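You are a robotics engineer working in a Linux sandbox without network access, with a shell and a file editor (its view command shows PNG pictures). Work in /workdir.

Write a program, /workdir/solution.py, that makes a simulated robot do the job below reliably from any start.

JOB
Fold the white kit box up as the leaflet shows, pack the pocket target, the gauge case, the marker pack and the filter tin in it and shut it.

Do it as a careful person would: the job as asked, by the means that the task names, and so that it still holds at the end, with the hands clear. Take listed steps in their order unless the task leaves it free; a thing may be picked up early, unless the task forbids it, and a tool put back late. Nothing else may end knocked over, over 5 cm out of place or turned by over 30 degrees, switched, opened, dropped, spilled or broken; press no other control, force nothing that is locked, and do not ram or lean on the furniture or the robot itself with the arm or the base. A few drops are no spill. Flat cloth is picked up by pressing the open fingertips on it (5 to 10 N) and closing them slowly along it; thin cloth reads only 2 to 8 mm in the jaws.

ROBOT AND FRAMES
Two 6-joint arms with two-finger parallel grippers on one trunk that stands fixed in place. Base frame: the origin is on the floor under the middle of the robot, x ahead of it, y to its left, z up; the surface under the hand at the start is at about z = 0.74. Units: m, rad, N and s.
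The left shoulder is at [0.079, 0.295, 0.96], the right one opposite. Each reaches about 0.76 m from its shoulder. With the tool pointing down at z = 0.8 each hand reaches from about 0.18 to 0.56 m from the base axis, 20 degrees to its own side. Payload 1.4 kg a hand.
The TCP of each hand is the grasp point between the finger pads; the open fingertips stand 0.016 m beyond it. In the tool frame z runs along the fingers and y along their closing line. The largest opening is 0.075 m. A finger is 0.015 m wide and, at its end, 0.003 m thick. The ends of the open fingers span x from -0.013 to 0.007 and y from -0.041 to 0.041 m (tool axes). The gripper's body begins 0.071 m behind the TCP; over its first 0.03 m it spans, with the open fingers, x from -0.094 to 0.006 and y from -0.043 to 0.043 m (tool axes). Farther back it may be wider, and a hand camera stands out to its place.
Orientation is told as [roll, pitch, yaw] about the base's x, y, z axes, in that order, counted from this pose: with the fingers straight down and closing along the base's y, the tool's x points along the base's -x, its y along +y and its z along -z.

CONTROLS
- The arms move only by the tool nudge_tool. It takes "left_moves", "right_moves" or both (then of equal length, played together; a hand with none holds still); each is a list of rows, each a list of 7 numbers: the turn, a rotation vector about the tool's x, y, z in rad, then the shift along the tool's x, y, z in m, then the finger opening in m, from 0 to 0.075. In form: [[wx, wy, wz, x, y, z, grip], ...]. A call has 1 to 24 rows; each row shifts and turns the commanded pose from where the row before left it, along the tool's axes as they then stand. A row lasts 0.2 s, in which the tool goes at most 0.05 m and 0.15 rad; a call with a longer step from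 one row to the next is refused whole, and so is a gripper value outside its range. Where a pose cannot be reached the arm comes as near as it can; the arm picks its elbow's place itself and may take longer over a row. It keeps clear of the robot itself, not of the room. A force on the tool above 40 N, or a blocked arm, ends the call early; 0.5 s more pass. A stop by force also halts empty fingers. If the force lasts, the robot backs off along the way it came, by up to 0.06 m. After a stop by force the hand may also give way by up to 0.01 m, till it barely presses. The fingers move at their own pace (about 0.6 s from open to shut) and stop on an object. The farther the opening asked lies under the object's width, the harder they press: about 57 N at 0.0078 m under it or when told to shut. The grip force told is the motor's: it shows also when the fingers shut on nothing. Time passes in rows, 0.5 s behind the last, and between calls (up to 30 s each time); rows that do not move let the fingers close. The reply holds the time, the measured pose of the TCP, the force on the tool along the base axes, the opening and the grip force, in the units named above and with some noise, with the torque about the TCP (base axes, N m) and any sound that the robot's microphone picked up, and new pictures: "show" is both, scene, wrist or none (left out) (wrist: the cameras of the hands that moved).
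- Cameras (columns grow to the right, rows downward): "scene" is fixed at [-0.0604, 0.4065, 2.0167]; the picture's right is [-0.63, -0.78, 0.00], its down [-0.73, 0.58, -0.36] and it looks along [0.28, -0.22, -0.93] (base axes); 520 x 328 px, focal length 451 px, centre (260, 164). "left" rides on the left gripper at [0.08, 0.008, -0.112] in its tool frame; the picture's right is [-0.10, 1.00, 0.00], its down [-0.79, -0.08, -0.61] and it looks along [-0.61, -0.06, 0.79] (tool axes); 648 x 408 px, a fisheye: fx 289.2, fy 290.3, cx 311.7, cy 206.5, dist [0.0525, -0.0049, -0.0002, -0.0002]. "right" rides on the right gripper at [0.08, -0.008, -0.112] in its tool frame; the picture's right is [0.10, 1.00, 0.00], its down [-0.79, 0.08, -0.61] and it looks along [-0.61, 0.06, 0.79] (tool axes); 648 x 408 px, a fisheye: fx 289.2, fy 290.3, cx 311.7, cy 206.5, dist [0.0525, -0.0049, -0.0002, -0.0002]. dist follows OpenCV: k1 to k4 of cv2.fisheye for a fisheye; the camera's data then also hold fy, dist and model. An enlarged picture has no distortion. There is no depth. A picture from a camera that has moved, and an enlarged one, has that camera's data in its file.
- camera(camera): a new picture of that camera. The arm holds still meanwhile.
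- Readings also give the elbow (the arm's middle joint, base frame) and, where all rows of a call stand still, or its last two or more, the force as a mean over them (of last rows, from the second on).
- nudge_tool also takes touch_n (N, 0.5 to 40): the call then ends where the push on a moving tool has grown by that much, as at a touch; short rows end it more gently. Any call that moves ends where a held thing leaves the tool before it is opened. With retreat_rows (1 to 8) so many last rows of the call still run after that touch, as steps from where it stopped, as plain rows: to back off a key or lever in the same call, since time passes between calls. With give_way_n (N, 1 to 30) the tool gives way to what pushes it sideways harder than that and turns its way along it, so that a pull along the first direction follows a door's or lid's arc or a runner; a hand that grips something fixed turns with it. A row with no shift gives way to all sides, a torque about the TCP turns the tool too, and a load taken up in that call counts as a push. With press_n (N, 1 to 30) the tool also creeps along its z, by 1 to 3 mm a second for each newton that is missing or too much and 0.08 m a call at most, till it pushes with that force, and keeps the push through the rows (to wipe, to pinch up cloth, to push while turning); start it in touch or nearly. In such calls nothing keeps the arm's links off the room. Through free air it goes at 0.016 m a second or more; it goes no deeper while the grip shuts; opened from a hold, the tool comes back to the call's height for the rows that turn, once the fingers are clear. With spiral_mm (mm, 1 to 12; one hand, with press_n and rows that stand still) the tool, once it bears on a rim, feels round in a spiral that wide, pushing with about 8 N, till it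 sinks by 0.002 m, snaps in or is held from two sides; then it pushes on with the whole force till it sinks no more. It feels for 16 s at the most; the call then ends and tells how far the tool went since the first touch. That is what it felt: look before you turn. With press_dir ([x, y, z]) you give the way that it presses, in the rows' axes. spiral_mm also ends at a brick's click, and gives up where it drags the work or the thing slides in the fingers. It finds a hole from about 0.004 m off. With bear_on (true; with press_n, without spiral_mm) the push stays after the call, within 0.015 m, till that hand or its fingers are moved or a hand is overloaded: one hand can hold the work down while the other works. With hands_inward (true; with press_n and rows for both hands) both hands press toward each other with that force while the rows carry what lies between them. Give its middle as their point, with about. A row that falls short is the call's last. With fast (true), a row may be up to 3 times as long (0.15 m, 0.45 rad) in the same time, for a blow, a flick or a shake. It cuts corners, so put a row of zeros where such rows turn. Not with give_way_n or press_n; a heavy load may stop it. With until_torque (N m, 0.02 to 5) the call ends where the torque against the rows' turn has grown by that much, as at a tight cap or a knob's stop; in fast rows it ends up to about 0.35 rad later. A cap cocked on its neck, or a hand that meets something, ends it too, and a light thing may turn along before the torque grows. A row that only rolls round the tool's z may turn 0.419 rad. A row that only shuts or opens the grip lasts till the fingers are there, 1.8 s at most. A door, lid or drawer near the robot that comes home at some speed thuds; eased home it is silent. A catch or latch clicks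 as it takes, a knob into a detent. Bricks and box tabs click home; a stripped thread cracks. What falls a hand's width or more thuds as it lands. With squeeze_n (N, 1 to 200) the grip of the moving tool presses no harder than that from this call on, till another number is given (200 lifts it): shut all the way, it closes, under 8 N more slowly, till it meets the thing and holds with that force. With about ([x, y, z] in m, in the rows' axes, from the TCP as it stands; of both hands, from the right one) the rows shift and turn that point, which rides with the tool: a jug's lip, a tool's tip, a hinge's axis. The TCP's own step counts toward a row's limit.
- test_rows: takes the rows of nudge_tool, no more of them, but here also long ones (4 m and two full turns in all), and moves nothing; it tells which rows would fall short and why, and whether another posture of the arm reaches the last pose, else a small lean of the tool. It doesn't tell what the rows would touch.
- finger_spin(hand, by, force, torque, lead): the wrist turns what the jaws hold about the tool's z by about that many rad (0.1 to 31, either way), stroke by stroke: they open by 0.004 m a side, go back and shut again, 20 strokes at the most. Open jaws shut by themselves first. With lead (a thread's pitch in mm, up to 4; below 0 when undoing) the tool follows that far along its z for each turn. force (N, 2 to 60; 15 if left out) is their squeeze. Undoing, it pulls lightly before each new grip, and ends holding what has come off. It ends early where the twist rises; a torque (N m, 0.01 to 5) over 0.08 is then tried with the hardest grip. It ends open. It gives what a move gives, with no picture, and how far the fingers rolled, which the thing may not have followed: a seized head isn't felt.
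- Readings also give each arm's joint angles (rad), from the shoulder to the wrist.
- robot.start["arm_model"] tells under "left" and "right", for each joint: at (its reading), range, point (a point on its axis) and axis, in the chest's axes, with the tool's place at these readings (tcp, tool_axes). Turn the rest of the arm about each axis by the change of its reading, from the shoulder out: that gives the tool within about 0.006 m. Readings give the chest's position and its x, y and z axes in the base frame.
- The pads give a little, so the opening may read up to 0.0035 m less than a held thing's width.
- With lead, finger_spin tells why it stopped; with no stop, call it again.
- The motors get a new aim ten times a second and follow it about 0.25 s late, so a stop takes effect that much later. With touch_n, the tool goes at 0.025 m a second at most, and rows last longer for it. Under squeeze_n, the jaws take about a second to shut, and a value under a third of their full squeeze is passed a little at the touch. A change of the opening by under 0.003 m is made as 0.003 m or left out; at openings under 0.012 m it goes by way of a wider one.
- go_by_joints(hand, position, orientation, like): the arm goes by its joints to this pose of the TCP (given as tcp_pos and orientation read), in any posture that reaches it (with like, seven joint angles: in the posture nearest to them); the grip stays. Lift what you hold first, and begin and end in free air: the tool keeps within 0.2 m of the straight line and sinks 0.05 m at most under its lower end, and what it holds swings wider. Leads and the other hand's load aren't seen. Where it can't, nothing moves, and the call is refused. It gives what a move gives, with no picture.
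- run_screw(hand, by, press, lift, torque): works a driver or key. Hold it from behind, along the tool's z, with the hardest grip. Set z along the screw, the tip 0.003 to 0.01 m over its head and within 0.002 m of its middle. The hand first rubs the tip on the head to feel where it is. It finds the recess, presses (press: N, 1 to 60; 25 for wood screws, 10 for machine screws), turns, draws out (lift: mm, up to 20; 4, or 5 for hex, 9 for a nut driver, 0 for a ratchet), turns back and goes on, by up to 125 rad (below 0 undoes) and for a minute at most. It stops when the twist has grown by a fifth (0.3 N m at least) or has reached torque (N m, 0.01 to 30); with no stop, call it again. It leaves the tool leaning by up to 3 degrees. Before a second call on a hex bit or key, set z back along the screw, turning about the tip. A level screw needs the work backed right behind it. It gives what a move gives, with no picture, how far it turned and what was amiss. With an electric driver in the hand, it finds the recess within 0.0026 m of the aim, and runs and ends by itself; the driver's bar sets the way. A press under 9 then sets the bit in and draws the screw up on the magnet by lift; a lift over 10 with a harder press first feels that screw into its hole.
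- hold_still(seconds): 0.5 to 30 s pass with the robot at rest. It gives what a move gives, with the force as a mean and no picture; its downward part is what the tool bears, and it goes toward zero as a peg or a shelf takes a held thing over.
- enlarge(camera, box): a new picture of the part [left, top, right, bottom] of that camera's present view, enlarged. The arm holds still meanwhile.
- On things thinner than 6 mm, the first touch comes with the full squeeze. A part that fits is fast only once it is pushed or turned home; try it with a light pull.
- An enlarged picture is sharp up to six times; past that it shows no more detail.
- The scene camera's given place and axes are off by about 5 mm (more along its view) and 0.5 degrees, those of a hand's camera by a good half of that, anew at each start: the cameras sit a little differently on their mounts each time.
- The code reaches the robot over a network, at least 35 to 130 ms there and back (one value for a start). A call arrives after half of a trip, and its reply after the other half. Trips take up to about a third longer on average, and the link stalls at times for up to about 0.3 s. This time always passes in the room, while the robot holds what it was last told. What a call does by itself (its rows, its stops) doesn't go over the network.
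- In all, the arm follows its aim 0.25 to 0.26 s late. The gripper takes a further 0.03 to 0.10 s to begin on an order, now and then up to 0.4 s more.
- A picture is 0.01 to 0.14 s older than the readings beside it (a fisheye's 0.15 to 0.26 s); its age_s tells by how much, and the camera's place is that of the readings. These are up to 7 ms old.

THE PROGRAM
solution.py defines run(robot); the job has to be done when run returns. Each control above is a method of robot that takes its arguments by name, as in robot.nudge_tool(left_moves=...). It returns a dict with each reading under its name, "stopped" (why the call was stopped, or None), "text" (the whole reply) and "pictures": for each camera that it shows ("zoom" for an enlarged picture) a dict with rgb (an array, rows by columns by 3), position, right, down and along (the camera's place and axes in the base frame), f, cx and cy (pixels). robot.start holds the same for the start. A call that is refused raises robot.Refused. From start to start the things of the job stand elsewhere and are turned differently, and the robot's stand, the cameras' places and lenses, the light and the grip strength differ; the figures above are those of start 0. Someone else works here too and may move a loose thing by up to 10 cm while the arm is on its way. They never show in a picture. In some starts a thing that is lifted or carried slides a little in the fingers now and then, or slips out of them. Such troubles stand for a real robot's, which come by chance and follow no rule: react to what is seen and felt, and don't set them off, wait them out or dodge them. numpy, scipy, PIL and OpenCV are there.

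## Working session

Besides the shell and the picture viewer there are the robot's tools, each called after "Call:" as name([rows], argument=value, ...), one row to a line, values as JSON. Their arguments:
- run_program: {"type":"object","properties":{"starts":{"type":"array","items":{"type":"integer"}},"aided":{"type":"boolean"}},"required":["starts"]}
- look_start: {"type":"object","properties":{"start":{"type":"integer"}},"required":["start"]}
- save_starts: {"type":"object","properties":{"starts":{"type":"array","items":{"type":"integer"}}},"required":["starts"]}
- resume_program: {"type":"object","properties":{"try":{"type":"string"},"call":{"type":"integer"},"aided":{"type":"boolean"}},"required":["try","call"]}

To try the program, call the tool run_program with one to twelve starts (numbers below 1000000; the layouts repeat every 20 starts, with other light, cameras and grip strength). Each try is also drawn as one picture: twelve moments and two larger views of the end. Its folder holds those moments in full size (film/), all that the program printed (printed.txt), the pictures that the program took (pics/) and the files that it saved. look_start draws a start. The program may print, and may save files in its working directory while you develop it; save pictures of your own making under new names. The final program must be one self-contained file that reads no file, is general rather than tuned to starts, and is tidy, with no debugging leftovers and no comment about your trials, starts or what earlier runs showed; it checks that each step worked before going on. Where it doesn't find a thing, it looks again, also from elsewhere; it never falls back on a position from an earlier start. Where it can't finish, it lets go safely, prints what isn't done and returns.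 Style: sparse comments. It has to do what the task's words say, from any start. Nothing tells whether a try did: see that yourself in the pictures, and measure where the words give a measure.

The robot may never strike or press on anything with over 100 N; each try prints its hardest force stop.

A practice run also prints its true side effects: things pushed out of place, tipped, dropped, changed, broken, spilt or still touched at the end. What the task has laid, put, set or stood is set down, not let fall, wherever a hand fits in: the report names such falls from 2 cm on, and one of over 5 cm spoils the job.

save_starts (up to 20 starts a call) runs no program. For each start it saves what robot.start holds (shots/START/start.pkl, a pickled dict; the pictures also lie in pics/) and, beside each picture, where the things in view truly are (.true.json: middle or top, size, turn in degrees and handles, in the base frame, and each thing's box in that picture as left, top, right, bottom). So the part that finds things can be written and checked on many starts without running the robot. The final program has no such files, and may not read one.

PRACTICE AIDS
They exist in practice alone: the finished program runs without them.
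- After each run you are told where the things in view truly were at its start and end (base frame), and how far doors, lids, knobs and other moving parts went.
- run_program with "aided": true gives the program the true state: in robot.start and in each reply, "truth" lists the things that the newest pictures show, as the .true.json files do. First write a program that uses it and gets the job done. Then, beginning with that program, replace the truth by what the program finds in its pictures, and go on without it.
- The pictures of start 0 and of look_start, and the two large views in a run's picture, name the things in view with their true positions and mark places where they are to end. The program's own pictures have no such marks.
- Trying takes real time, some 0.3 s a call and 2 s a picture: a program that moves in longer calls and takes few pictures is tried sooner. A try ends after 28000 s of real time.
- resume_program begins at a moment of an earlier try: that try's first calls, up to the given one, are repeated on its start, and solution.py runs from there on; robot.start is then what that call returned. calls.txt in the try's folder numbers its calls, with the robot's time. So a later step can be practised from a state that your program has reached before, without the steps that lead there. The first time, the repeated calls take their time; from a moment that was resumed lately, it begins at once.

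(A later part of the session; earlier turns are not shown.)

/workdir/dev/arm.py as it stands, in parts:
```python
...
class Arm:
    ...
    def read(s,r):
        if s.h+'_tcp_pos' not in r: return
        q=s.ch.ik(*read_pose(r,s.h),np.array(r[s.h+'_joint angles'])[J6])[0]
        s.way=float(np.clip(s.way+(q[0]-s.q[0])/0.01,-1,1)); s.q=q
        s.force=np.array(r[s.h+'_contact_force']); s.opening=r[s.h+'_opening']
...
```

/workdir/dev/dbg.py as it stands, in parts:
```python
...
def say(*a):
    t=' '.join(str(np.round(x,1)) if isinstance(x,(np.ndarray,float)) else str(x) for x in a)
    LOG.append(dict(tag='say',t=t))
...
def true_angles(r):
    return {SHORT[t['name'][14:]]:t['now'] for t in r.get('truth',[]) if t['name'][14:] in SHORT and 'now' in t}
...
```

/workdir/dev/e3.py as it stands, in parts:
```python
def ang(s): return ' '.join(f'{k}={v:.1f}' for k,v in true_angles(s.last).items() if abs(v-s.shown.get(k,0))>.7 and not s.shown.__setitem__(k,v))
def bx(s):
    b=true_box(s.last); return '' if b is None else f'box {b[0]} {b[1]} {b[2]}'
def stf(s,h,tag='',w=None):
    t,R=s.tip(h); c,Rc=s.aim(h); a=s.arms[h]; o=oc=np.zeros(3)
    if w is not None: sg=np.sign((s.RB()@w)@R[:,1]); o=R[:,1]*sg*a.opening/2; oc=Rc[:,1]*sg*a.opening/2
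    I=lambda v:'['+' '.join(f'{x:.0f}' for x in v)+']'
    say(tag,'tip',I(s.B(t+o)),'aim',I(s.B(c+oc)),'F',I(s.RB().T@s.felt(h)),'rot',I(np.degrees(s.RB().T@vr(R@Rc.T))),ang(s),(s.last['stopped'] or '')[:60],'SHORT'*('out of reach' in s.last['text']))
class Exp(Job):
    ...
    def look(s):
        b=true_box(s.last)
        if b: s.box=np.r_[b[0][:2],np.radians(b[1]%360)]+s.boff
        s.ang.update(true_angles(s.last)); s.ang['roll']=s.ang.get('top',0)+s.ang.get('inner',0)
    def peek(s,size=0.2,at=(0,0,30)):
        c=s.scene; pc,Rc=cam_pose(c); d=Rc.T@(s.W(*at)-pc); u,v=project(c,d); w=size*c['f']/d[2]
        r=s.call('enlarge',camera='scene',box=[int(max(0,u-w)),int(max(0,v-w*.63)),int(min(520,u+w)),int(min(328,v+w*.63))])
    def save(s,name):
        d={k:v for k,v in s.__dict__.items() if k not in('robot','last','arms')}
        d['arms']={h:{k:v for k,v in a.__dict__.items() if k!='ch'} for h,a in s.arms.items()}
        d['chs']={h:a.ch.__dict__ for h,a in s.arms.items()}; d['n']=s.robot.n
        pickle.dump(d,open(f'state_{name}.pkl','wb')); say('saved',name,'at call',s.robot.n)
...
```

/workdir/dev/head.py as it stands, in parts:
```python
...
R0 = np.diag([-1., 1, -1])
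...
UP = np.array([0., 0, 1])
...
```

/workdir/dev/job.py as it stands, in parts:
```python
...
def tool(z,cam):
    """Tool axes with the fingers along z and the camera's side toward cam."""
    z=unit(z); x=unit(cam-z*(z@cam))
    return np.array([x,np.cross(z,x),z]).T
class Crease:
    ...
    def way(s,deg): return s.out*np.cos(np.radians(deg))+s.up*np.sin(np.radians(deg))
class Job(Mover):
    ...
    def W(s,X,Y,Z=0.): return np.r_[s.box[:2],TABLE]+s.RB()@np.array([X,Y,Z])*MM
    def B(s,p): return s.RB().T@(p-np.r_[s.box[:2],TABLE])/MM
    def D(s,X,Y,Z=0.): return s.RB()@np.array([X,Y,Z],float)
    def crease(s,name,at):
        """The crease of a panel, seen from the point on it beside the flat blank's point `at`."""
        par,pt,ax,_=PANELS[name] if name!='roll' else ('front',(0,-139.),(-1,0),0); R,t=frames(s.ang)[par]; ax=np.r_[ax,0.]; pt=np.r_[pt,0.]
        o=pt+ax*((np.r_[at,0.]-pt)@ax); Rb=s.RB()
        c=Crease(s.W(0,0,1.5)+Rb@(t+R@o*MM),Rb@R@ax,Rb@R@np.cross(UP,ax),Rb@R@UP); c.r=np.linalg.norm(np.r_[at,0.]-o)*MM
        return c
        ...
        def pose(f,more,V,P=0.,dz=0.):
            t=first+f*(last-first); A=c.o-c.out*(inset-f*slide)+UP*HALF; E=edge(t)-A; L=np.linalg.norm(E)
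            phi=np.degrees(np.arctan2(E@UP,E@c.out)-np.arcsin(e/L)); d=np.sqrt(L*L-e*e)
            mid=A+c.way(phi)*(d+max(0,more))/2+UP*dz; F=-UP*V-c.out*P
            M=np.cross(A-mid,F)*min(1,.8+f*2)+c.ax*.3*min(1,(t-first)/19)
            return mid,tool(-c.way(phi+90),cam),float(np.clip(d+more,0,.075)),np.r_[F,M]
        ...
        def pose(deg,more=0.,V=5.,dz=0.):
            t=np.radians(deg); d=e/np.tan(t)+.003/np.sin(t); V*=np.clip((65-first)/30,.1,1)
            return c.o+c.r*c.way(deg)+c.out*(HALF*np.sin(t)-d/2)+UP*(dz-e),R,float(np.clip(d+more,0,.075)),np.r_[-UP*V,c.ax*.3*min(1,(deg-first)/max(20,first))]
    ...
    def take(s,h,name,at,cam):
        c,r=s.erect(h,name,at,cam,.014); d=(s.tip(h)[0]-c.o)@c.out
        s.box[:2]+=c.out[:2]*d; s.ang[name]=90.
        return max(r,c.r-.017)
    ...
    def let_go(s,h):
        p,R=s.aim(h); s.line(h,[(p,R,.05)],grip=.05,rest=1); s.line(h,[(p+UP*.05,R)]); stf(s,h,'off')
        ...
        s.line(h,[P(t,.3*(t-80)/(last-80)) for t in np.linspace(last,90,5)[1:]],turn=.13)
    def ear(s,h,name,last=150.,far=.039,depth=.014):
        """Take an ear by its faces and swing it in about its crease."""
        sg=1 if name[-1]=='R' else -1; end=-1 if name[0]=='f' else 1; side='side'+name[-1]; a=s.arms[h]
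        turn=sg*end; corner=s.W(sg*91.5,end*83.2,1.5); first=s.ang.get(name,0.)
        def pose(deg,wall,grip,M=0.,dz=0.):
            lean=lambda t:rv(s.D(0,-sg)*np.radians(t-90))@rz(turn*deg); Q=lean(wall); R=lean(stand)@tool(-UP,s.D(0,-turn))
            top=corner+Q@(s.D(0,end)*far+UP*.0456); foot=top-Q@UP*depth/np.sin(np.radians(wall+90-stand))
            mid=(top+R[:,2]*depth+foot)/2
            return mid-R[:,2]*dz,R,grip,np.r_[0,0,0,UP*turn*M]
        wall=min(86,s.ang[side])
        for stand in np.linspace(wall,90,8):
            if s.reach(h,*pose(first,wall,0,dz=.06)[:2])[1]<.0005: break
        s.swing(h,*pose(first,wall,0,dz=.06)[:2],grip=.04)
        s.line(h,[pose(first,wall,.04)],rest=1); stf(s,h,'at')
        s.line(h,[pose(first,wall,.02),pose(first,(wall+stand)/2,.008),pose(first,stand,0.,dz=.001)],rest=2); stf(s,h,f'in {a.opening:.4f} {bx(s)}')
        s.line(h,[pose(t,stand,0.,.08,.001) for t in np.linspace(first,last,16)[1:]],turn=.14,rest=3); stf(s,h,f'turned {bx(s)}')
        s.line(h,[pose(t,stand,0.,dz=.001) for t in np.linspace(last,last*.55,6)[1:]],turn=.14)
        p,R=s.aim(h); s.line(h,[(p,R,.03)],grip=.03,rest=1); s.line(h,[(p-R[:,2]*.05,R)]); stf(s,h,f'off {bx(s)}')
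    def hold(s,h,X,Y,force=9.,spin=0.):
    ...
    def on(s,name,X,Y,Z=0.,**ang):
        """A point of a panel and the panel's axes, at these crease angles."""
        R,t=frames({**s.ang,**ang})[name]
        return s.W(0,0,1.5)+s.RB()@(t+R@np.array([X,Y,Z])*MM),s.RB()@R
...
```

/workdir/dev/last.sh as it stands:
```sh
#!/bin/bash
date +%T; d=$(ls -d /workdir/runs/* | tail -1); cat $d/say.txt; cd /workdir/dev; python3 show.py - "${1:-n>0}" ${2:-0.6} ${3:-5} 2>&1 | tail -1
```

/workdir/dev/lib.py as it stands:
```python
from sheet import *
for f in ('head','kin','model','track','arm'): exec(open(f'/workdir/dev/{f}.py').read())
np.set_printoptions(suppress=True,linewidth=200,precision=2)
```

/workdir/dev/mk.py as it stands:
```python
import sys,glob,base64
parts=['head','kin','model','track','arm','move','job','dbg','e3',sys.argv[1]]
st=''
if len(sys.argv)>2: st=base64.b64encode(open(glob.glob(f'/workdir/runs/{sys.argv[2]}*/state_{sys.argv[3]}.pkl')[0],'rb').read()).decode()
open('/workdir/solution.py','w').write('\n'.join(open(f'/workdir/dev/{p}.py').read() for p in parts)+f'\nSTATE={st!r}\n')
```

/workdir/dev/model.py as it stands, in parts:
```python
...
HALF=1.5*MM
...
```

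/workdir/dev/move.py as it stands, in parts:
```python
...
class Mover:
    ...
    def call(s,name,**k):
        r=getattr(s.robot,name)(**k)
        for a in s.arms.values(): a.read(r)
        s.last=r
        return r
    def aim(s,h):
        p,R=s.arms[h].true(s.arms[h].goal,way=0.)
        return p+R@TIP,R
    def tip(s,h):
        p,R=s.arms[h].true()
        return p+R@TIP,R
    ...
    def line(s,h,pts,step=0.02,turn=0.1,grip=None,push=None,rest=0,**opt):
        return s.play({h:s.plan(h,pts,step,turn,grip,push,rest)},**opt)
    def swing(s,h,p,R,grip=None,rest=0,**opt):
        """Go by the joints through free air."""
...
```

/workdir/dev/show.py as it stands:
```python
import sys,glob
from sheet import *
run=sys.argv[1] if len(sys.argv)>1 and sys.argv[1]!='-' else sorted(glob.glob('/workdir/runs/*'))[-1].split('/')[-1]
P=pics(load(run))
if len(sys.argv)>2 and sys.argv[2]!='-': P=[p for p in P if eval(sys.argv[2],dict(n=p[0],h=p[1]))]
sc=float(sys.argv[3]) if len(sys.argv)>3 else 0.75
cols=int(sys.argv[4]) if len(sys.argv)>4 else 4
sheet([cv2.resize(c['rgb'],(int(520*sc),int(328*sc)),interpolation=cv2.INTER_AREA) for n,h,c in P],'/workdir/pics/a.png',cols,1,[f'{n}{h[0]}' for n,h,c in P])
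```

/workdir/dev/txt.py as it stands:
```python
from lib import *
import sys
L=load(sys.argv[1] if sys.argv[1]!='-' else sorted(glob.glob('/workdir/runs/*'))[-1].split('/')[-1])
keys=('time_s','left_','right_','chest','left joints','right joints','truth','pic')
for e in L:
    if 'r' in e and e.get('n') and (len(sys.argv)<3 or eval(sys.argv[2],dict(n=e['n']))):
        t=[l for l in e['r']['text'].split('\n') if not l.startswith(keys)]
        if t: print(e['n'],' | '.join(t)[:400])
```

Call:
resume_program(try="048_start13", call=168, aided=true)

```text
start 13: the program ran to its end; ended at 364 s after 17 calls; force stops 0; side effects: kit box flap is still touched; picture: runs/049_start13/film.png
truly, at the start (base frame, m): white kit box middle [0.402, 0.173, 0.741], turned 176.0 degrees; pocket target middle [0.343, -0.234, 0.752], turned -90.0 degrees; white kit box inside top [0.402, 0.171, 0.743], turned 176.0 degrees; gauge case middle [0.343, -0.31, 0.754], turned -90.0 degrees; marker pack middle [0.447, -0.234, 0.753], turned -90.0 degrees; filter tin middle [0.447, -0.31, 0.753], turned -90.0 degrees; kit goods tray middle [0.395, -0.272, 0.746], turned -90.0 degrees; white kit box lid flap middle [0.377, -0.144, 0.741], turned to 0.0 degrees (shut 90.0, open 0.0); white kit box right back ear middle [0.278, 0.072, 0.741], turned to 0.0 degrees (shut 90.0, open 0.0); white kit box right lid wing middle [0.28, -0.038, 0.741], turned to 0.0 degrees (shut 90.0, open 0.0); white kit box right side middle [0.287, 0.182, 0.741], turned to 0.0 degrees (shut 90.0, open 0.0); white kit box back wall middle [0.393, 0.062, 0.741], turned to -0.0 degrees (shut 90.0, open 0.0); white kit box lid middle [0.385, -0.043, 0.741], turned to 0.0 degrees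 (shut 90.0, open 0.0); white kit box left lid wing middle [0.49, -0.054, 0.741], turned to 0.0 degrees (shut 90.0, open 0.0); white kit box right front ear middle [0.296, 0.294, 0.741], turned to -0.0 degrees (shut 90.0, open 0.0); white kit box left back ear middle [0.509, 0.054, 0.741], turned to 0.0 degrees (shut 90.0, open 0.0)
truly, at the end (base frame, m): white kit box middle [0.391, 0.323, 0.742], turned -180.0 degrees; white kit box inside top [0.391, 0.321, 0.743], turned -180.0 degrees; marker pack middle [0.447, -0.234, 0.753], turned -90.0 degrees; filter tin middle [0.447, -0.31, 0.753], turned -90.0 degrees; white kit box lid flap middle [0.392, 0.006, 0.741], turned to -0.1 degrees (shut 90.0, open 0.0); white kit box lid middle [0.392, 0.107, 0.741], turned to -0.0 degrees (shut 90.0, open 0.0); white kit box right lid wing middle [0.286, 0.103, 0.742], turned to 0.2 degrees (shut 90.0, open 0.0); white kit box left lid wing middle [0.497, 0.104, 0.742], turned to 0.1 degrees (shut 90.0, open 0.0); white kit box back wall middle [0.391, 0.212, 0.742], turned to 0.0 degrees (shut 90.0, open 0.0); white kit box right back ear middle [0.314, 0.234, 0.774], turned to 78.0 degrees (shut 90.0, open 0.0); white kit box left back ear middle [0.463, 0.235, 0.771], turned to 78.8 degrees (shut 90.0, open 0.0); kit goods tray middle [0.395, -0.272, 0.746], turned -90.0 degrees; white kit box inner wall middle [0.39, 0.436, 0.809], turned to 47.8 degrees (shut 90.0, open 0.0); white kit box right front ear middle [0.316, 0.411, 0.775], turned to 79.2 degrees (shut 90.0, open 0.0); white kit box wall top middle [0.39, 0.44, 0.783], turned to 1.4 degrees (shut 90.0, open 0.0); kit box leaflet middle [0.674, -0.004, 0.873], turned -100.0 degrees
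truly, parts that move: white kit box lid flap turns from 90 (shut) to 0 (open) degrees: 0 at the start, -0.1 to 0 on the way, -0.1 at the end; white kit box right back ear turns from 90 (shut) to 0 (open) degrees: 0 at the start, 0 to 78.2 on the way, 78 at the end; white kit box right lid wing turns from 90 (shut) to 0 (open) degrees: 0 at the start, 0 to 0.2 on the way, 0.2 at the end; white kit box right side turns from 90 (shut) to 0 (open) degrees: 0 at the start, 0 to 78.1 on the way, 69.4 at the end; white kit box back wall turns from 90 (shut) to 0 (open) degrees: -0 at the start, -0 to 1 on the way, 0 at the end; white kit box lid turns from 90 (shut) to 0 (open) degrees: 0 at the start, 0 to 0 on the way, -0 at the end; white kit box left lid wing turns from 90 (shut) to 0 (open) degrees: 0 at the start, 0 to 0.1 on the way, 0.1 at the end; white kit box right front ear turns from 90 (shut) to 0 (open) degrees: -0 at the start, -0 to 124.1 on the way, 79.2 at the end
```

```bash
cd /workdir/dev && ./last.sh "n>0" 0.8 3; ./py txt.py -
```

```text
02:30:55
at tip [-1 -156 67] aim [0 -157 65] F [0 0 -2] rot [0 -0 0]   
roll (56.0, 51.9) box [0.391, 0.323, 0.742] -180.0 0 tip [0 -120 70] aim [-0 -130 69] F [0 1 -0] rot [2 -1 1] inner=50.0 front=65.1 fearL=79.1  
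roll (70, 55.9) box [0.391, 0.323, 0.741] -180.0 0 tip [-0 -102 68] aim [-0 -109 71] F [0 1 -1] rot [1 -0 0] inner=56.7 top=2.8 front=76.1 fearL=83.9 fearR=82.9 sideR=64.9  
roll (88, 58.9) box [0.391, 0.323, 0.741] -180.0 0 tip [-1 -87 62] aim [0 -84 68] F [-0 1 -5] rot [-1 -0 -0] top=4.2 inner=64.5 front=87.3 fearL=96.5 fearR=100.2 sideR=66.1  
roll (90, 90) box [0.391, 0.323, 0.741] -180.0 0 tip [-1 -78 58] aim [0 -76 53] F [0 -0 -12] rot [-0 0 0] top=5.1 front=96.2 fearL=110.8 fearR=115.4 sideL=72.5 sideR=69.4  
roll (90, 120) box [0.391, 0.323, 0.741] -180.0 0 tip [-1 -75 59] aim [0 -76 40] F [-0 -2 -18] rot [1 1 1] top=6.5 inner=66.5 fearL=112.6 fearR=117.5 sideL=73.3 sideR=70.6  
roll (90, 140) box [0.391, 0.323, 0.741] -180.0 0 tip [-1 -70 61] aim [0 -76 33] F [-0 -3 -22] rot [2 1 1] inner=68.2 fearL=113.7 fearR=118.9 sideL=74.0 sideR=71.6  
clamp 0.0213 2.6 False box [0.391, 0.323, 0.741] -180.0 0 tip [-1 -67 58] aim [0 -83 26] F [-0 -3 -26] rot [4 -0 1] inner=71.0 top=7.7 fearL=114.5 fearR=120.0 sideL=74.9 sideR=72.9  
clamp 0.0151 4.5 False box [0.391, 0.323, 0.741] -180.0 0 tip [-1 -65 58] aim [0 -83 24] F [-0 -3 -25] rot [4 -0 1] inner=72.3 front=95.5  
clamp 0.0000 40.1 False box [0.391, 0.323, 0.741] -180.0 0 tip [-1 -68 58] aim [0 -83 23] F [-0 -3 -24] rot [4 -0 1] inner=74.4 fearR=120.9 sideL=76.0 sideR=74.3  
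saved clamp at call 181
off tip [-1 -81 76] aim [0 -83 73] F [0 -0 -3] rot [-0 -0 0] inner=66.7 top=5.2 front=85.4 fearL=88.2 fearR=95.6 sideR=69.4  
{'sideL': 76.2, 'fearL': 88.2, 'bearL': 78.8, 'front': 85.4, 'back': 0.0, 'top': 5.2, 'inner': 66.7, 'sideR': 69.4, 'fearR': 95.6, 'bearR': 78.2, 'wingR': 0.2, 'flap': -0.1, 'lid': -0.0, 'wingL': 0.1, 'roll': 71.9}
180 taken
181 3.56 times; it has an f, cx and cy of its own
185 3.56 times; it has an f, cx and cy of its own
```

```bash
cd /workdir/dev && cat > y9.py <<'EOF'
def main(s):
    h='left'; s.look(); X=0; cam=s.D(1,0); a=s.arms[h]; f0,i0=s.ang['front'],s.ang['roll']; r=36
    def put(p,tilt,grip,H,V):
        z=s.D(0,np.sin(np.radians(tilt)),-np.cos(np.radians(tilt))); y=s.D(0,np.cos(np.radians(tilt)),np.sin(np.radians(tilt)))
        F=s.D(0,H,-V)
        return p-y*grip/2,tool(z,cam),grip,np.r_[F,np.cross(y*grip/2,F)]
    def pt(f,total,gap=0):
        return s.on('inner',X,-141.5-r,-4.5-gap,front=f,top=0,inner=total)[0]
    p,R,g,_=put(pt(f0,i0,10),20,.05,0,0); s.swing(h,p+UP*.04,R,grip=g)
    s.line(h,[(p,R)],rest=1); stf(s,h,'at')
    for w in ((f0+8,i0+8,1,1),(68,i0+14,1.5,3),(80,i0+22,.5,6)):
        s.line(h,[put(pt(*w[:2]),20,.05,*w[2:])],step=.006,rest=1); stf(s,h,f'roll {w[:2]}',(0,1,0))
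    H=0; V=7; s.look()
    for k in range(16):
        t,R=s.tip(h); y=R[:,1]*np.sign(R[:,1]@s.D(0,1)); p=t+y*a.opening/2; b=s.B(p); s.look()
        tot=s.ang['front']+s.ang['roll']
        V=min(V+1.5,18); H=H-.12*(s.ang['front']-86)-(.5 if V<18 else 0); H=np.clip(H,-10,5)
        if tot>225: break
        s.line(h,[put(s.W(X,b[1],b[2]-1),np.clip(20-(tot-150)/4,0,20),.05,H,V)],step=.006,rest=1); stf(s,h,f'H {H:.1f} V {V}',(0,1,0))
    s.call('camera',camera='left'); s.peek(); s.save('down')
    R=tool(-UP,cam)
    for g,Z,V in ((.03,30,6),(.022,26,6),(.014,24,6),(0.,23,6),(0.,22,15)):
        s.line(h,[(s.W(X,-83.2,Z),R,g,-UP*V)],step=.003,rest=3); stf(s,h,f'clamp {a.opening:.4f} {s.last[h+"_grasp_force"]} {"click" in s.last["text"]} {bx(s)}')
    s.call('camera',camera='left'); s.peek(); s.save('clamp')
    s.let_go(h); s.look(); say(s.ang)
    s.swing(h,np.r_[.25,.62,.95],R0); s.peek()
EOF
python3 mk.py y9 048 front
```

```text
(no output)
```

Call:
resume_program(try="048_start13", call=168, aided=true)

```text
start 13: the program ran to its end; ended at 380 s after 34 calls; force stops 0; side effects: kit box flap is still touched; picture: runs/050_start13/film.png
truly, at the start (base frame, m): white kit box middle [0.402, 0.173, 0.741], turned 176.0 degrees; pocket target middle [0.343, -0.234, 0.752], turned -90.0 degrees; white kit box inside top [0.402, 0.171, 0.743], turned 176.0 degrees; gauge case middle [0.343, -0.31, 0.754], turned -90.0 degrees; marker pack middle [0.447, -0.234, 0.753], turned -90.0 degrees; filter tin middle [0.447, -0.31, 0.753], turned -90.0 degrees; kit goods tray middle [0.395, -0.272, 0.746], turned -90.0 degrees; white kit box lid flap middle [0.377, -0.144, 0.741], turned to 0.0 degrees (shut 90.0, open 0.0); white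 kit box right back ear middle [0.278, 0.072, 0.741], turned to 0.0 degrees (shut 90.0, open 0.0); white kit box right lid wing middle [0.28, -0.038, 0.741], turned to 0.0 degrees (shut 90.0, open 0.0); white kit box right side middle [0.287, 0.182, 0.741], turned to 0.0 degrees (shut 90.0, open 0.0); white kit box back wall middle [0.393, 0.062, 0.741], turned to -0.0 degrees (shut 90.0, open 0.0); white kit box lid middle [0.385, -0.043, 0.741], turned to 0.0 degrees (shut 90.0, open 0.0); white kit box left lid wing middle [0.49, -0.054, 0.741], turned to 0.0 degrees (shut 90.0, open 0.0); white kit box right front ear middle [0.296, 0.294, 0.741], turned to -0.0 degrees (shut 90.0, open 0.0); white kit box left back ear middle [0.509, 0.054, 0.741], turned to 0.0 degrees (shut 90.0, open 0.0)
truly, at the end (base frame, m): white kit box middle [0.391, 0.323, 0.742], turned -180.0 degrees; white kit box inside top [0.391, 0.321, 0.743], turned -180.0 degrees; marker pack middle [0.447, -0.234, 0.753], turned -90.0 degrees; filter tin middle [0.447, -0.31, 0.753], turned -90.0 degrees; white kit box lid flap middle [0.392, 0.006, 0.741], turned to -0.0 degrees (shut 90.0, open 0.0); white kit box lid middle [0.392, 0.107, 0.742], turned to -0.3 degrees (shut 90.0, open 0.0); white kit box right lid wing middle [0.286, 0.103, 0.742], turned to 0.2 degrees (shut 90.0, open 0.0); white kit box left lid wing middle [0.497, 0.104, 0.742], turned to 0.1 degrees (shut 90.0, open 0.0); white kit box back wall middle [0.391, 0.212, 0.742], turned to 0.2 degrees (shut 90.0, open 0.0); white kit box right back ear middle [0.314, 0.234, 0.774], turned to 78.0 degrees (shut 90.0, open 0.0); white kit box left back ear middle [0.463, 0.235, 0.771], turned to 78.8 degrees (shut 90.0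, open 0.0); kit goods tray middle [0.395, -0.272, 0.746], turned -90.0 degrees; white kit box inner wall middle [0.39, 0.433, 0.808], turned to 56.5 degrees (shut 90.0, open 0.0); kit box leaflet middle [0.674, -0.004, 0.873], turned -100.0 degrees; white kit box right front ear middle [0.316, 0.411, 0.775], turned to 79.2 degrees (shut 90.0, open 0.0); white kit box wall top middle [0.39, 0.44, 0.783], turned to 1.5 degrees (shut 90.0, open 0.0)
truly, parts that move: white kit box lid flap turns from 90 (shut) to 0 (open) degrees: 0 at the start, -0.1 to 2.2 on the way, -0 at the end; white kit box right back ear turns from 90 (shut) to 0 (open) degrees: 0 at the start, 0 to 78 on the way, 78 at the end; white kit box right lid wing turns from 90 (shut) to 0 (open) degrees: 0 at the start, 0 to 0.2 on the way, 0.2 at the end; white kit box right side turns from 90 (shut) to 0 (open) degrees: 0 at the start, 0 to 81.5 on the way, 70.2 at the end; white kit box back wall turns from 90 (shut) to 0 (open) degrees: -0 at the start, -0 to 0.2 on the way, 0.2 at the end; white kit box lid turns from 90 (shut) to 0 (open) degrees: 0 at the start, -1.2 to 0 on the way, -0.3 at the end; white kit box left lid wing turns from 90 (shut) to 0 (open) degrees: 0 at the start, 0 to 0.1 on the way, 0.1 at the end; white kit box right front ear turns from 90 (shut) to 0 (open) degrees: -0 at the start, -0 to 121.9 on the way, 79.2 at the end
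```

```bash
cd /workdir/dev && ./last.sh "n>0" 0.8 3; ./py txt.py -
```

```text
02:34:13
at tip [-1 -159 71] aim [0 -160 70] F [0 0 -1] rot [0 0 -0]   
roll (56.0, 51.9) tip [-1 -109 82] aim [-0 -110 83] F [0 1 -2] rot [0 -0 0] inner=49.7 front=57.2  
roll (68, 57.9) tip [-1 -89 81] aim [-0 -89 84] F [0 1 -2] rot [0 -0 -0] inner=58.9 top=2.9 front=68.2 fearL=80.5  
roll (80, 65.9) tip [-2 -73 73] aim [0 -69 80] F [0 0 -4] rot [-1 1 -0] inner=70.2 top=5.0 front=76.2 fearL=84.0 fearR=86.7  
H 0.7 V 8.5 tip [-2 -75 71] aim [0 -73 72] F [0 0 -8] rot [-1 0 0] inner=71.0 front=76.9 fearL=84.8 fearR=88.1  
H 1.3 V 10.0 tip [-2 -73 70] aim [0 -74 70] F [0 -0 -10] rot [0 0 -0] front=77.9 fearL=86.4 fearR=89.8  
H 1.7 V 11.5 tip [-2 -68 69] aim [0 -72 69] F [0 -1 -10] rot [0 0 0] front=81.4 fearL=91.9 fearR=95.5 sideR=66.5  
H 1.8 V 13.0 tip [-2 -61 66] aim [0 -68 68] F [0 -1 -12] rot [1 -0 0] front=88.1 fearL=102.1 fearR=106.1 sideL=70.7 sideR=68.0  
H 1.0 V 14.5 tip [-2 -53 61] aim [0 -60 65] F [1 -2 -12] rot [1 0 0] front=96.0 fearL=114.5 fearR=119.1 sideL=73.7 sideR=71.6  
H -0.7 V 16.0 tip [-2 -53 60] aim [0 -52 60] F [0 -2 -18] rot [0 0 0] top=6.5 fearL=115.5 fearR=120.3  
H -2.4 V 17.5 tip [-2 -54 60] aim [-0 -52 59] F [0 -4 -20] rot [-0 0 0] inner=71.9 sideL=74.5 sideR=72.5  
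H -3.6 V 18 tip [-2 -54 58] aim [0 -53 59] F [0 -5 -20] rot [-0 0 0] inner=72.8 fearR=121.0  
H -4.8 V 18 tip [-2 -55 57] aim [-0 -54 58] F [0 -6 -20] rot [0 0 0] inner=73.6 fearL=116.4 sideL=75.2 sideR=73.5  
H -6.0 V 18 tip [-2 -55 57] aim [-0 -54 57] F [1 -7 -21] rot [0 0 0] inner=74.7 fearR=121.9  
H -7.2 V 18 tip [-2 -56 57] aim [-0 -54 56] F [1 -8 -21] rot [0 0 0] inner=75.6 sideR=74.3  
H -8.3 V 18 tip [-2 -57 57] aim [0 -55 56] F [0 -9 -21] rot [-0 0 0] inner=76.5 front=95.1 sideL=76.0  
H -9.4 V 18 tip [-2 -58 56] aim [0 -56 56] F [0 -10 -21] rot [-0 0 0] inner=77.4 fearL=115.7  
H -10.0 V 18 tip [-2 -61 57] aim [0 -57 55] F [0 -10 -22] rot [-1 -0 0] inner=81.0 front=91.0 fearL=111.5 fearR=117.8 sideR=75.0  
H -10.0 V 18 tip [-2 -64 57] aim [0 -60 56] F [0 -11 -22] rot [-1 0 0] inner=84.0 front=87.5 fearL=107.2 fearR=113.9  
H -10.0 V 18 tip [-2 -71 59] aim [0 -63 56] F [0 -9 -24] rot [-1 0 0] inner=88.1 front=78.7 fearL=95.6 fearR=102.9  
saved down at call 191
clamp 0.0299 0.6 False box [0.391, 0.323, 0.741] -180.0 0 tip [-2 -81 56] aim [0 -83 30] F [-0 -1 -19] rot [0 1 0] inner=93.1 top=8.3 fearL=106.8 fearR=107.0 sideL=79.4 sideR=79.4  
clamp 0.0231 7.3 False box [0.391, 0.323, 0.741] -180.0 0 tip [-2 -82 56] aim [0 -83 26] F [-1 -1 -21] rot [-0 1 0] inner=92.0 front=80.5 fearL=105.5  
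clamp 0.0151 4.5 False box [0.391, 0.323, 0.742] -180.0 0 tip [-2 -85 56] aim [0 -83 24] F [-1 -1 -24] rot [-1 0 0] fearL=102.6 fearR=105.9  
clamp 0.0000 42.1 False box [0.391, 0.323, 0.742] -180.0 1 tip [-2 -93 55] aim [0 -83 23] F [-1 0 -24] rot [-3 -0 0] inner=97.4 top=9.2 front=62.1 fearL=83.2 fearR=83.1 sideL=80.8 sideR=80.7  
clamp 0.0000 41.9 False box [0.391, 0.323, 0.745] -180.0 2 tip [1 -94 50] aim [-0 -83 22] F [-1 0 -31] rot [-4 -1 0] flap=2.2 lid=-1.1  
saved clamp at call 198
off tip [-0 -91 75] aim [0 -83 72] F [-0 1 -4] rot [-2 -0 -0] flap=-0.0 inner=66.2 top=3.0 front=83.2 fearL=87.6 fearR=89.6 lid=-0.3 sideL=76.2 sideR=70.2  
{'sideL': 76.2, 'fearL': 87.6, 'bearL': 78.8, 'front': 83.2, 'back': 0.0, 'top': 3.0, 'inner': 66.2, 'sideR': 70.2, 'fearR': 89.6, 'bearR': 78.2, 'wingR': 0.2, 'flap': -0.0, 'lid': -0.3, 'wingL': 0.1, 'roll': 69.2}
resync left [-4.7  0.9  2.5] [0.5 0.9 0.3]
190 taken
191 3.56 times; it has an f, cx and cy of its own
197 taken
198 3.56 times; it has an f, cx and cy of its own
202 3.56 times; it has an f, cx and cy of its own
```

View /workdir/pics/a.png

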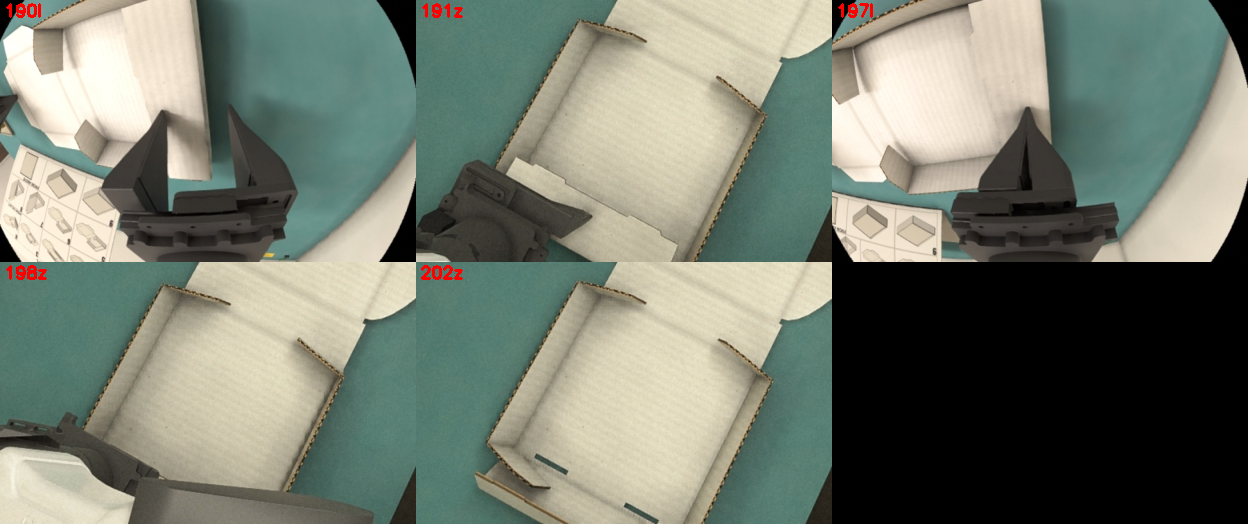

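```bash
cd /workdir/dev && python3 - <<'EOF'
t=open('job.py').read()
t=t.replace("def ear(s,h,name,last=150.,far=.039,depth=.014):","def ear(s,h,name,last=150.,far=.039,depth=.014,wait=0,reps=1):")
t=t.replace("""        s.line(h,[pose(t,stand,0.,dz=.001) for t in np.linspace(last,last*.55,6)[1:]],turn=.14)
""","""        for k in range(wait): s.call('hold_still',seconds=30)
        for k in range(reps-1):
            s.line(h,[pose(t,stand,0.,dz=.001) for t in np.linspace(last,last*.55,6)[1:]]+[pose(t,stand,0.,.08,.001) for t in np.linspace(last*.55,last,6)[1:]],turn=.14,rest=2)
        s.line(h,[pose(t,stand,0.,dz=.001) for t in np.linspace(last,last*.55,6)[1:]],turn=.14)
""")
open('job.py','w').write(t)
EOF
cat > y9.py <<'EOF'
def main(s):
    h='left'; s.look()
    for k in (dict(),dict(reps=5),dict(wait=1),dict(wait=3),dict(last=170)):
        say(k); s.ear(h,'bearL',**k); s.look()
    s.call('hold_still',seconds=30); say(ang(s),true_angles(s.last))
EOF
python3 mk.py y9 048 front
```

```text
(no output)
```

Call:
resume_program(try="048_start13", call=168, aided=true)

```text
start 13: the program ran to its end; ended at 584 s after 44 calls; force stops 0; side effects: kit box flap is still touched; picture: runs/051_start13/film.png
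truly, at the start (base frame, m): white kit box middle [0.402, 0.173, 0.741], turned 176.0 degrees; pocket target middle [0.343, -0.234, 0.752], turned -90.0 degrees; white kit box inside top [0.402, 0.171, 0.743], turned 176.0 degrees; gauge case middle [0.343, -0.31, 0.754], turned -90.0 degrees; marker pack middle [0.447, -0.234, 0.753], turned -90.0 degrees; filter tin middle [0.447, -0.31, 0.753], turned -90.0 degrees; kit goods tray middle [0.395, -0.272, 0.746], turned -90.0 degrees; white kit box lid flap middle [0.377, -0.144, 0.741], turned to 0.0 degrees (shut 90.0, open 0.0); white kit box right back ear middle [0.278, 0.072, 0.741], turned to 0.0 degrees (shut 90.0, open 0.0); white kit box right lid wing middle [0.28, -0.038, 0.741], turned to 0.0 degrees (shut 90.0, open 0.0); white kit box right side middle [0.287, 0.182, 0.741], turned to 0.0 degrees (shut 90.0, open 0.0); white kit box back wall middle [0.393, 0.062, 0.741], turned to -0.0 degrees (shut 90.0, open 0.0); white kit box lid middle [0.385, -0.043, 0.741], turned to 0.0 degrees (shut 90.0, open 0.0); white kit box left lid wing middle [0.49, -0.054, 0.741], turned to 0.0 degrees (shut 90.0, open 0.0); white kit box right front ear middle [0.296, 0.294, 0.741], turned to -0.0 degrees (shut 90.0, open 0.0); white kit box left back ear middle [0.509, 0.054, 0.741], turned to 0.0 degrees (shut 90.0, open 0.0)
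truly, at the end (base frame, m): white kit box middle [0.41, 0.323, 0.742], turned 177.0 degrees; white kit box inside top [0.409, 0.321, 0.743], turned 177.0 degrees; gauge case middle [0.343, -0.31, 0.754], turned -90.0 degrees; marker pack middle [0.447, -0.234, 0.753], turned -90.0 degrees; filter tin middle [0.447, -0.31, 0.753], turned -90.0 degrees; white kit box lid flap middle [0.392, 0.006, 0.741], turned to -0.0 degrees (shut 90.0, open 0.0); white kit box left back ear middle [0.476, 0.236, 0.772], turned to 91.4 degrees (shut 90.0, open 0.0); white kit box lid middle [0.398, 0.107, 0.742], turned to -0.2 degrees (shut 90.0, open 0.0); white kit box left side middle [0.507, 0.317, 0.765], turned to 75.1 degrees (shut 90.0, open 0.0); white kit box back wall middle [0.403, 0.212, 0.742], turned to 0.1 degrees (shut 90.0, open 0.0); white kit box right lid wing middle [0.292, 0.109, 0.742], turned to 0.2 degrees (shut 90.0, open 0.0); white kit box right back ear middle [0.327, 0.238, 0.774], turned to 77.8 degrees (shut 90.0, open 0.0); white kit box left lid wing middle [0.503, 0.098, 0.742], turned to 0.1 degrees (shut 90.0, open 0.0); white kit box left front ear middle [0.484, 0.408, 0.772], turned to 77.9 degrees (shut 90.0, open 0.0); white kit box right side middle [0.308, 0.328, 0.763], turned to 65.5 degrees (shut 90.0, open 0.0); white kit box front wall middle [0.415, 0.426, 0.759], turned to 46.6 degrees (shut 90.0, open 0.0)
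truly, parts that move: white kit box lid flap turns from 90 (shut) to 0 (open) degrees: 0 at the start, -0.1 to 0.7 on the way, -0 at the end; white kit box right back ear turns from 90 (shut) to 0 (open) degrees: 0 at the start, 0 to 78.1 on the way, 77.8 at the end; white kit box right lid wing turns from 90 (shut) to 0 (open) degrees: 0 at the start, 0 to 0.2 on the way, 0.2 at the end; white kit box right side turns from 90 (shut) to 0 (open) degrees: 0 at the start, 0 to 65.7 on the way, 65.5 at the end; white kit box back wall turns from 90 (shut) to 0 (open) degrees: -0 at the start, -1.5 to 8.2 on the way, 0.1 at the end; white kit box lid turns from 90 (shut) to 0 (open) degrees: 0 at the start, -0.2 to 1.6 on the way, -0.2 at the end; white kit box left lid wing turns from 90 (shut) to 0 (open) degrees: 0 at the start, 0 to 0.1 on the way, 0.1 at the end; white kit box right front ear turns from 90 (shut) to 0 (open) degrees: -0 at the start, -0 to 79.2 on the way, 79.2 at the end
```

```bash
cd /workdir/dev && ./last.sh "n>0" 0.8 3 | grep -v '^at\|^in'; ./py txt.py -
```

```text
02:39:58
{}
turned box [0.391, 0.322, 0.756] -180.0 9 tip [-81 53 39] aim [-77 49 37] F [0 -1 -2] rot [1 1 0] bearL=152.5 sideL=76.4 lid=1.2 back=7.7  
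off box [0.391, 0.323, 0.742] -180.0 0 tip [-66 87 89] aim [-66 88 89] F [1 1 -3] rot [-1 -0 -0] bearL=83.4 lid=-0.0 sideL=71.1 back=-0.2  
{'reps': 5}
turned box [0.391, 0.322, 0.754] -180.0 8 tip [-82 53 41] aim [-77 49 37] F [0 -1 -1] rot [1 1 0] bearL=152.0 sideL=77.5 back=8.1  
off box [0.391, 0.323, 0.742] -180.0 0 tip [-64 86 90] aim [-65 88 89] F [0 1 -2] rot [-1 -0 -0] bearL=83.6 sideL=72.7 back=-0.1  
{'wait': 1}
turned box [0.391, 0.323, 0.751] -180.0 6 tip [-80 51 39] aim [-78 49 37] F [0 -1 0] rot [1 1 0] bearL=152.0 sideL=77.0 back=5.2  
off box [0.39, 0.323, 0.742] -180.0 0 tip [-66 87 89] aim [-68 88 90] F [-0 0 0] rot [-1 -0 -0] bearL=83.5 sideL=73.8 back=-0.4  
{'wait': 3}
turned box [0.39, 0.323, 0.751] -180.0 5 tip [-81 51 39] aim [-77 49 37] F [0 -0 1] rot [1 1 -0] bearL=151.8 sideL=78.2 lid=1.0 back=4.4  
off box [0.39, 0.323, 0.742] -180.0 0 tip [-66 87 90] aim [-67 88 89] F [-0 0 -0] rot [-1 -0 -0] bearL=83.5 sideL=75.0 back=-0.5  
{'last': 170}
turned box [0.413, 0.322, 0.746] 176.0 1 tip [-100 53 36] aim [-91 45 35] F [0 -2 2] rot [2 3 7] bearL=156.9 sideL=81.2 fearL=78.8 front=46.8  
off box [0.409, 0.323, 0.742] 177.0 0 tip [-66 81 89] aim [-69 81 90] F [-1 0 2] rot [0 -0 -0] bearL=91.4 sideL=75.2 fearL=77.9  
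 {'flap': -0.0, 'bearL': 91.4, 'lid': -0.2, 'sideL': 75.1, 'back': 0.1, 'wingR': 0.2, 'bearR': 77.8, 'wingL': 0.1, 'fearL': 77.9, 'sideR': 65.5, 'front': 46.6, 'inner': 43.0}
ValueError: max() iterable argument is empty
```

```bash
cd /workdir/runs && grep -h -A2 'side[LR]=1[0-9][0-9]' 0[234]*/say.txt | cut -c1-200 | head -40; cat ../dev/y3.py | head -40
```

```text
bent tip [65 -11 34] aim [86 -10 16] F [5 -0 -12] rot [-1 4 -1] sideR=106.6  
box [0.441, 0.162, 0.741] 173.0 0
back tip [75 -12 36] aim [91 -10 17] F [0 0 -10] rot [-1 4 -0] sideR=88.8  
--
bent tip [84 -9 16] aim [87 -10 15] F [1 0 -1] rot [1 1 -0] sideR=105.5  
bent tip [79 -8 15] aim [83 -10 13] F [1 -0 -0] rot [1 1 0] sideR=122.9  
back tip [90 -10 16] aim [94 -10 15] F [0 -0 -0] rot [0 1 -0] sideR=78.8  
open tip [92 -10 16] aim [94 -10 15] F [1 -0 1] rot [0 1 -0] sideR=63.9  
--
bent tip [84 -9 14] aim [85 -10 14] F [1 0 -0] rot [1 0 0] sideR=118.7  
the left hand cannot reach [0.371 0.18  0.75 ] (0.173)
^^^^^^^^^^^^^^^^^^^^^^^^^^^^^^^^
--
bent tip [89 -10 15] aim [88 -10 15] F [1 0 0] rot [0 -0 0] sideR=104.3  
off tip [119 -12 70] aim [117 -10 71] F [-0 0 0] rot [-0 -0 0] sideR=60.8  
later tip [116 -10 73] aim [117 -10 71] F [-1 -0 -2] rot [-0 0 0]   
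--
turned tip [81 -10 32] aim [82 -10 29] F [2 0 -4] rot [0 0 -0] sideR=118.9  
open tip [50 -6 10] aim [75 -10 25] F [-3 1 -5] rot [1 6 -2] sideR=111.7  
push tip [40 -3 7] aim [68 -10 21] F [-1 -0 -3] rot [2 6 -1] sideR=100.2  
push tip [44 -3 5] aim [62 -10 14] F [-0 -0 -3] rot [2 3 -1] sideR=87.2  
push tip [46 -3 3] aim [59 -10 6] F [1 -0 -5] rot [1 3 -0] sideR=78.1  
--
turned 0.0276 tip [-71 -11 14] aim [-73 -10 16] F [-0 -0 -2] rot [0 -1 -0] sideL=142.7 fearL=-9.4 bearL=-9.4  
75 stopped in row 2 (left hand): the arm was blocked; the commanded pose is now the measured one
{'sideL': 76.2, 'fearL': 0.4, 'bearL': 0.6, 'front': -0.5, 'back': 0.2, 'top': -1.1, 'inner': 7.0, 'sideR': 17.1, 'fearR': 0.0, 'bearR': 0.2, 'wingR': 0.2, 'flap': 0.0} box [0.283, 0.172, 0.742] 174.0
--
turned 0.0305 150.0 tip [-67 -12 16] aim [-70 -10 17] F [-2 -0 -4] rot [-0 -0 0] sideL=142.7 fearL=-9.7 bearL=-9.7  
off tip [-96 -10 83] aim [-97 -10 82] F [0 0 1] rot [0 0 -0] sideL=74.8 fearL=-1.0 bearL=-1.3  
box [0.404, 0.16, 0.741] 173.0 0
--
turned 0.0347 120.0 tip [72 -9 32] aim [75 -10 32] F [2 -0 -4] rot [-0 1 -0] sideR=118.7  
off tip [92 -12 88] aim [92 -10 86] F [-0 0 -2] rot [-0 -0 -0] sideR=61.3  
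box [0.407, 0.158, 0.742] 172.0 0
--
turned 0.0332 123.0 tip [73 -21 31] aim [73 -20 29] F [1 -0 -3] rot [-0 0 1] sideR=122.6 top=-0.4 inner=7.5  
off tip [92 -20 84] aim [92 -20 85] F [0 -0 1] rot [0 -0 0] sideR=66.0 sideL=74.0  
box [0.389, 0.323, 0.742] -180.0 0
def lever(s,h,name,at,cam,a,P,sq,Na,steps,pitch=0):
    o,ax,out,up=s.crease(name,at); L=(s.W(*at,1.5)-o)@out; A=o-out*a+up*HALF
    def pose(th,op=None,g=0.,press=P,M=0.,dz=0.,N=Na):
        t=np.radians(th); E=o+L*(out*np.cos(t)+up*np.sin(t))-up*HALF; pi=pitch*min(1,th/10)
        w=unit(E-A); d=np.linalg.norm(E-A) if op is None else op; R=tool(np.cross(w,ax)*np.sign(-np.cross(w,ax)[2]),cam)@ry(pi)
        c=A+w*d/2+UP*dz; F=-UP*press-out*N
        return c+UP*.006*abs(np.sin(np.radians(pi))),R,g,np.r_[F,np.cross(A-c,F)*min(th/4,1)+ax*M]
    op=min(.075,L+a+.008)
    p,R=pose(0,op,dz=.04)[:2]
    s.swing(h,p+UP*.05,R,grip=op); s.line(h,[(p,R)])
    s.line(h,[pose(0,op,op,0,dz=.004,N=0),pose(0,op,op,3,N=0),pose(0,op,op,P,N=0)],squeeze_n=sq)
    s.line(h,[pose(0,N=0)],grip=0,rest=6); out_=[]; o0=s.arms[h].opening
    for th in steps:
        s.line(h,[pose(th,M=.3*min(1,th/19))],turn=.06)
        t,R=s.tip(h); w=R[:,1]*np.sign(R[:,1]@out)*s.arms[h].opening/2; an=true_angles(s.last).get(name,0); f=t+w
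        out_.append(f"{an:.0f}|{s.B(f)[2]-L/MM*np.sin(np.radians(an)):.1f}|{(t-w-o)@out/MM:.1f}|{s.arms[h].opening/MM:.1f}|{s.last[h+'_grasp_force']:.0f}")
        if s.arms[h].opening<o0-.015: break
    say(name,a*1e3,P,sq,Na,pitch,*out_)
    s.line(h,[pose(max(1,th-19),press=P*.6,g=.075,N=0)],turn=.06,grip=.075)
    q=pose(max(1,th-19),op,g=.075,press=3,N=0); s.line(h,[q],grip=.075,rest=2)
    s.line(h,[(q[0]+UP*.08,q[1])]); s.look(); say('   ',s.ang.get(name),bx(s))
def T(s,*a,**k):
    try: lever(s,*a,**k)
    except Fault as e: say(s.robot.n,str(e)[-90:]); s.rise(a[0]); s.look()
D=(0,8,16,22,28,34,42)
def main(s):
    s.swing('right',np.r_[.3,-.4,.95],R0); s.swing('left',np.r_[.3,.5,.95],R0); s.call('camera',camera='scene')
    T(s,'left','sideL',(-139,-10),s.D(0,-1),.019,20,16,6,D)
    T(s,'left','sideR',(139,-10),s.D(0,-1),.019,20,20,8,D)
    T(s,'left','inner',(0,-187),s.D(1,0),.004,20,16,6,D,pitch=-25)
    s.swing('left',np.r_[.3,.5,.9],R0); s.call('camera',camera='scene')
    T(s,'right','flap',(0,335.8),s.D(1,0),.02,20,16,6,D)
    T(s,'right','wingR',(126.4,220),s.D(0,1),.02,20,16,6,D,pitch=25)
    T(s,'right','wingL',(-126.4,250),s.D(0,1),.02,20,20,10,D)
```

```bash
cd /workdir/dev && cat >> job.py <<'EOF'
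    def flatten(s,h,name,at,cam,r,last=165.,heavy=12.,parts=1):
        """With an upright flap between the fingers, carry on inward and down till it lies nearly flat."""
        c=s.crease(name,at); R=tool(-UP,cam); e=c.r-r; a=s.arms[h]
        def pose(deg,k=1.,more=-.002):
            t=np.radians(deg); d=-e*np.cos(t)+.003*np.sin(t); T=c.o+r*c.way(deg)-HALF*c.way(deg+90)
            V=np.interp(deg,(90,120,150),(3,7,heavy))*k; H=np.interp(deg,(90,105,125,150),(2,3.5,3.5,0))*k
            M=np.interp(deg,(90,110,135),(.2,.12,0))*k; F=-UP*V-c.out*H
            return T-c.out*d/2,R,max(0,d+more),np.r_[F,c.ax*M+np.cross(c.out*d/2,F)]
        for ts in np.array_split(np.linspace(90,last,13)[1:],parts):
            s.line(h,[pose(t) for t in ts],step=.005,rest=2); stf(s,h,f'flat {ts[-1]:.0f} {a.opening:.4f} {s.last[h+"_grasp_force"]} {bx(s)}')
        s.line(h,[pose(t,k,m) for t,k,m in ((last-15,.6,.002),(130,.3,.008),(110,.1,.016),(95,0,.03))],step=.008)
        p,R=s.aim(h); s.line(h,[(p+UP*.05,R)]); stf(s,h,'off')
EOF
cat > y9.py <<'EOF'
def main(s):
    s.look(); h='left'; say(s.ang)
    for g,cam,V in ((('sideR',(139,-20)),s.D(0,1),12),(('sideL',(-139,-10)),s.D(0,-1),20)):
        r=s.take(h,*g,cam); s.look(); s.flatten(h,*g,cam,r,heavy=V,parts=6); s.look()
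    s.save('sides')
    s.swing('left',np.r_[.25,.55,.95],R0); s.peek()
EOF
python3 mk.py y9 038 lev
```

```text
(no output)
```

Call:
resume_program(try="038_start13", call=69, aided=true)

```text
start 13: the program ran to its end; ended at 184 s after 26 calls; force stops 0; side effects: none; picture: runs/052_start13/film.png
truly, at the start (base frame, m): white kit box middle [0.402, 0.173, 0.741], turned 176.0 degrees; pocket target middle [0.343, -0.234, 0.752], turned -90.0 degrees; white kit box inside top [0.402, 0.171, 0.743], turned 176.0 degrees; gauge case middle [0.343, -0.31, 0.754], turned -90.0 degrees; marker pack middle [0.447, -0.234, 0.753], turned -90.0 degrees; filter tin middle [0.447, -0.31, 0.753], turned -90.0 degrees; kit goods tray middle [0.395, -0.272, 0.746], turned -90.0 degrees; white kit box lid flap middle [0.377, -0.144, 0.741], turned to 0.0 degrees (shut 90.0, open 0.0); white kit box right back ear middle [0.278, 0.072, 0.741], turned to 0.0 degrees (shut 90.0, open 0.0); white kit box right lid wing middle [0.28, -0.038, 0.741], turned to 0.0 degrees (shut 90.0, open 0.0); white kit box right side middle [0.287, 0.182, 0.741], turned to 0.0 degrees (shut 90.0, open 0.0); white kit box back wall middle [0.393, 0.062, 0.741], turned to -0.0 degrees (shut 90.0, open 0.0); white kit box lid middle [0.385, -0.043, 0.741], turned to 0.0 degrees (shut 90.0, open 0.0); white kit box left lid wing middle [0.49, -0.054, 0.741], turned to 0.0 degrees (shut 90.0, open 0.0); white kit box right front ear middle [0.296, 0.294, 0.741], turned to -0.0 degrees (shut 90.0, open 0.0); white kit box left back ear middle [0.509, 0.054, 0.741], turned to 0.0 degrees (shut 90.0, open 0.0)
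truly, at the end (base frame, m): white kit box middle [0.357, 0.161, 0.742], turned 173.0 degrees; pocket target middle [0.343, -0.234, 0.752], turned -90.0 degrees; white kit box inside top [0.356, 0.159, 0.743], turned 173.0 degrees; gauge case middle [0.343, -0.31, 0.754], turned -90.0 degrees; marker pack middle [0.447, -0.234, 0.753], turned -90.0 degrees; filter tin middle [0.447, -0.31, 0.753], turned -90.0 degrees; kit goods tray middle [0.395, -0.272, 0.746], turned -90.0 degrees; white kit box lid flap middle [0.32, -0.154, 0.742], turned to 0.0 degrees (shut 90.0, open 0.0); white kit box lid middle [0.332, -0.054, 0.741], turned to -0.0 degrees (shut 90.0, open 0.0); white kit box inner wall middle [0.375, 0.325, 0.744], turned to 7.2 degrees (shut 90.0, open 0.0); white kit box right front ear middle [0.256, 0.286, 0.749], turned to -0.1 degrees (shut 90.0, open 0.0); white kit box left lid wing middle [0.436, -0.069, 0.742], turned to 0.1 degrees (shut 90.0, open 0.0); white kit box right lid wing middle [0.226, -0.045, 0.742], turned to 0.4 degrees (shut 90.0, open 0.0); white kit box wall top middle [0.372, 0.298, 0.742], turned to -0.8 degrees (shut 90.0, open 0.0); white kit box front wall middle [0.369, 0.271, 0.742], turned to 0.1 degrees (shut 90.0, open 0.0); white kit box back wall middle [0.344, 0.051, 0.741], turned to 0.0 degrees (shut 90.0, open 0.0)
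truly, parts that move: white kit box lid flap turns from 90 (shut) to 0 (open) degrees: 0 at the start, 0 to 0 on the way, 0 at the end; white kit box right back ear turns from 90 (shut) to 0 (open) degrees: 0 at the start, 0 to 0.2 on the way, 0.2 at the end; white kit box right lid wing turns from 90 (shut) to 0 (open) degrees: 0 at the start, 0 to 0.4 on the way, 0.4 at the end; white kit box right side turns from 90 (shut) to 0 (open) degrees: 0 at the start, 0 to 18.7 on the way, 18.1 at the end; white kit box back wall turns from 90 (shut) to 0 (open) degrees: -0 at the start, -0.2 to 0.2 on the way, 0 at the end; white kit box lid turns from 90 (shut) to 0 (open) degrees: 0 at the start, 0 to 0 on the way, -0 at the end; white kit box left lid wing turns from 90 (shut) to 0 (open) degrees: 0 at the start, 0 to 0.1 on the way, 0.1 at the end; white kit box right front ear turns from 90 (shut) to 0 (open) degrees: -0 at the start, -0.1 to 0.1 on the way, -0.1 at the end
```

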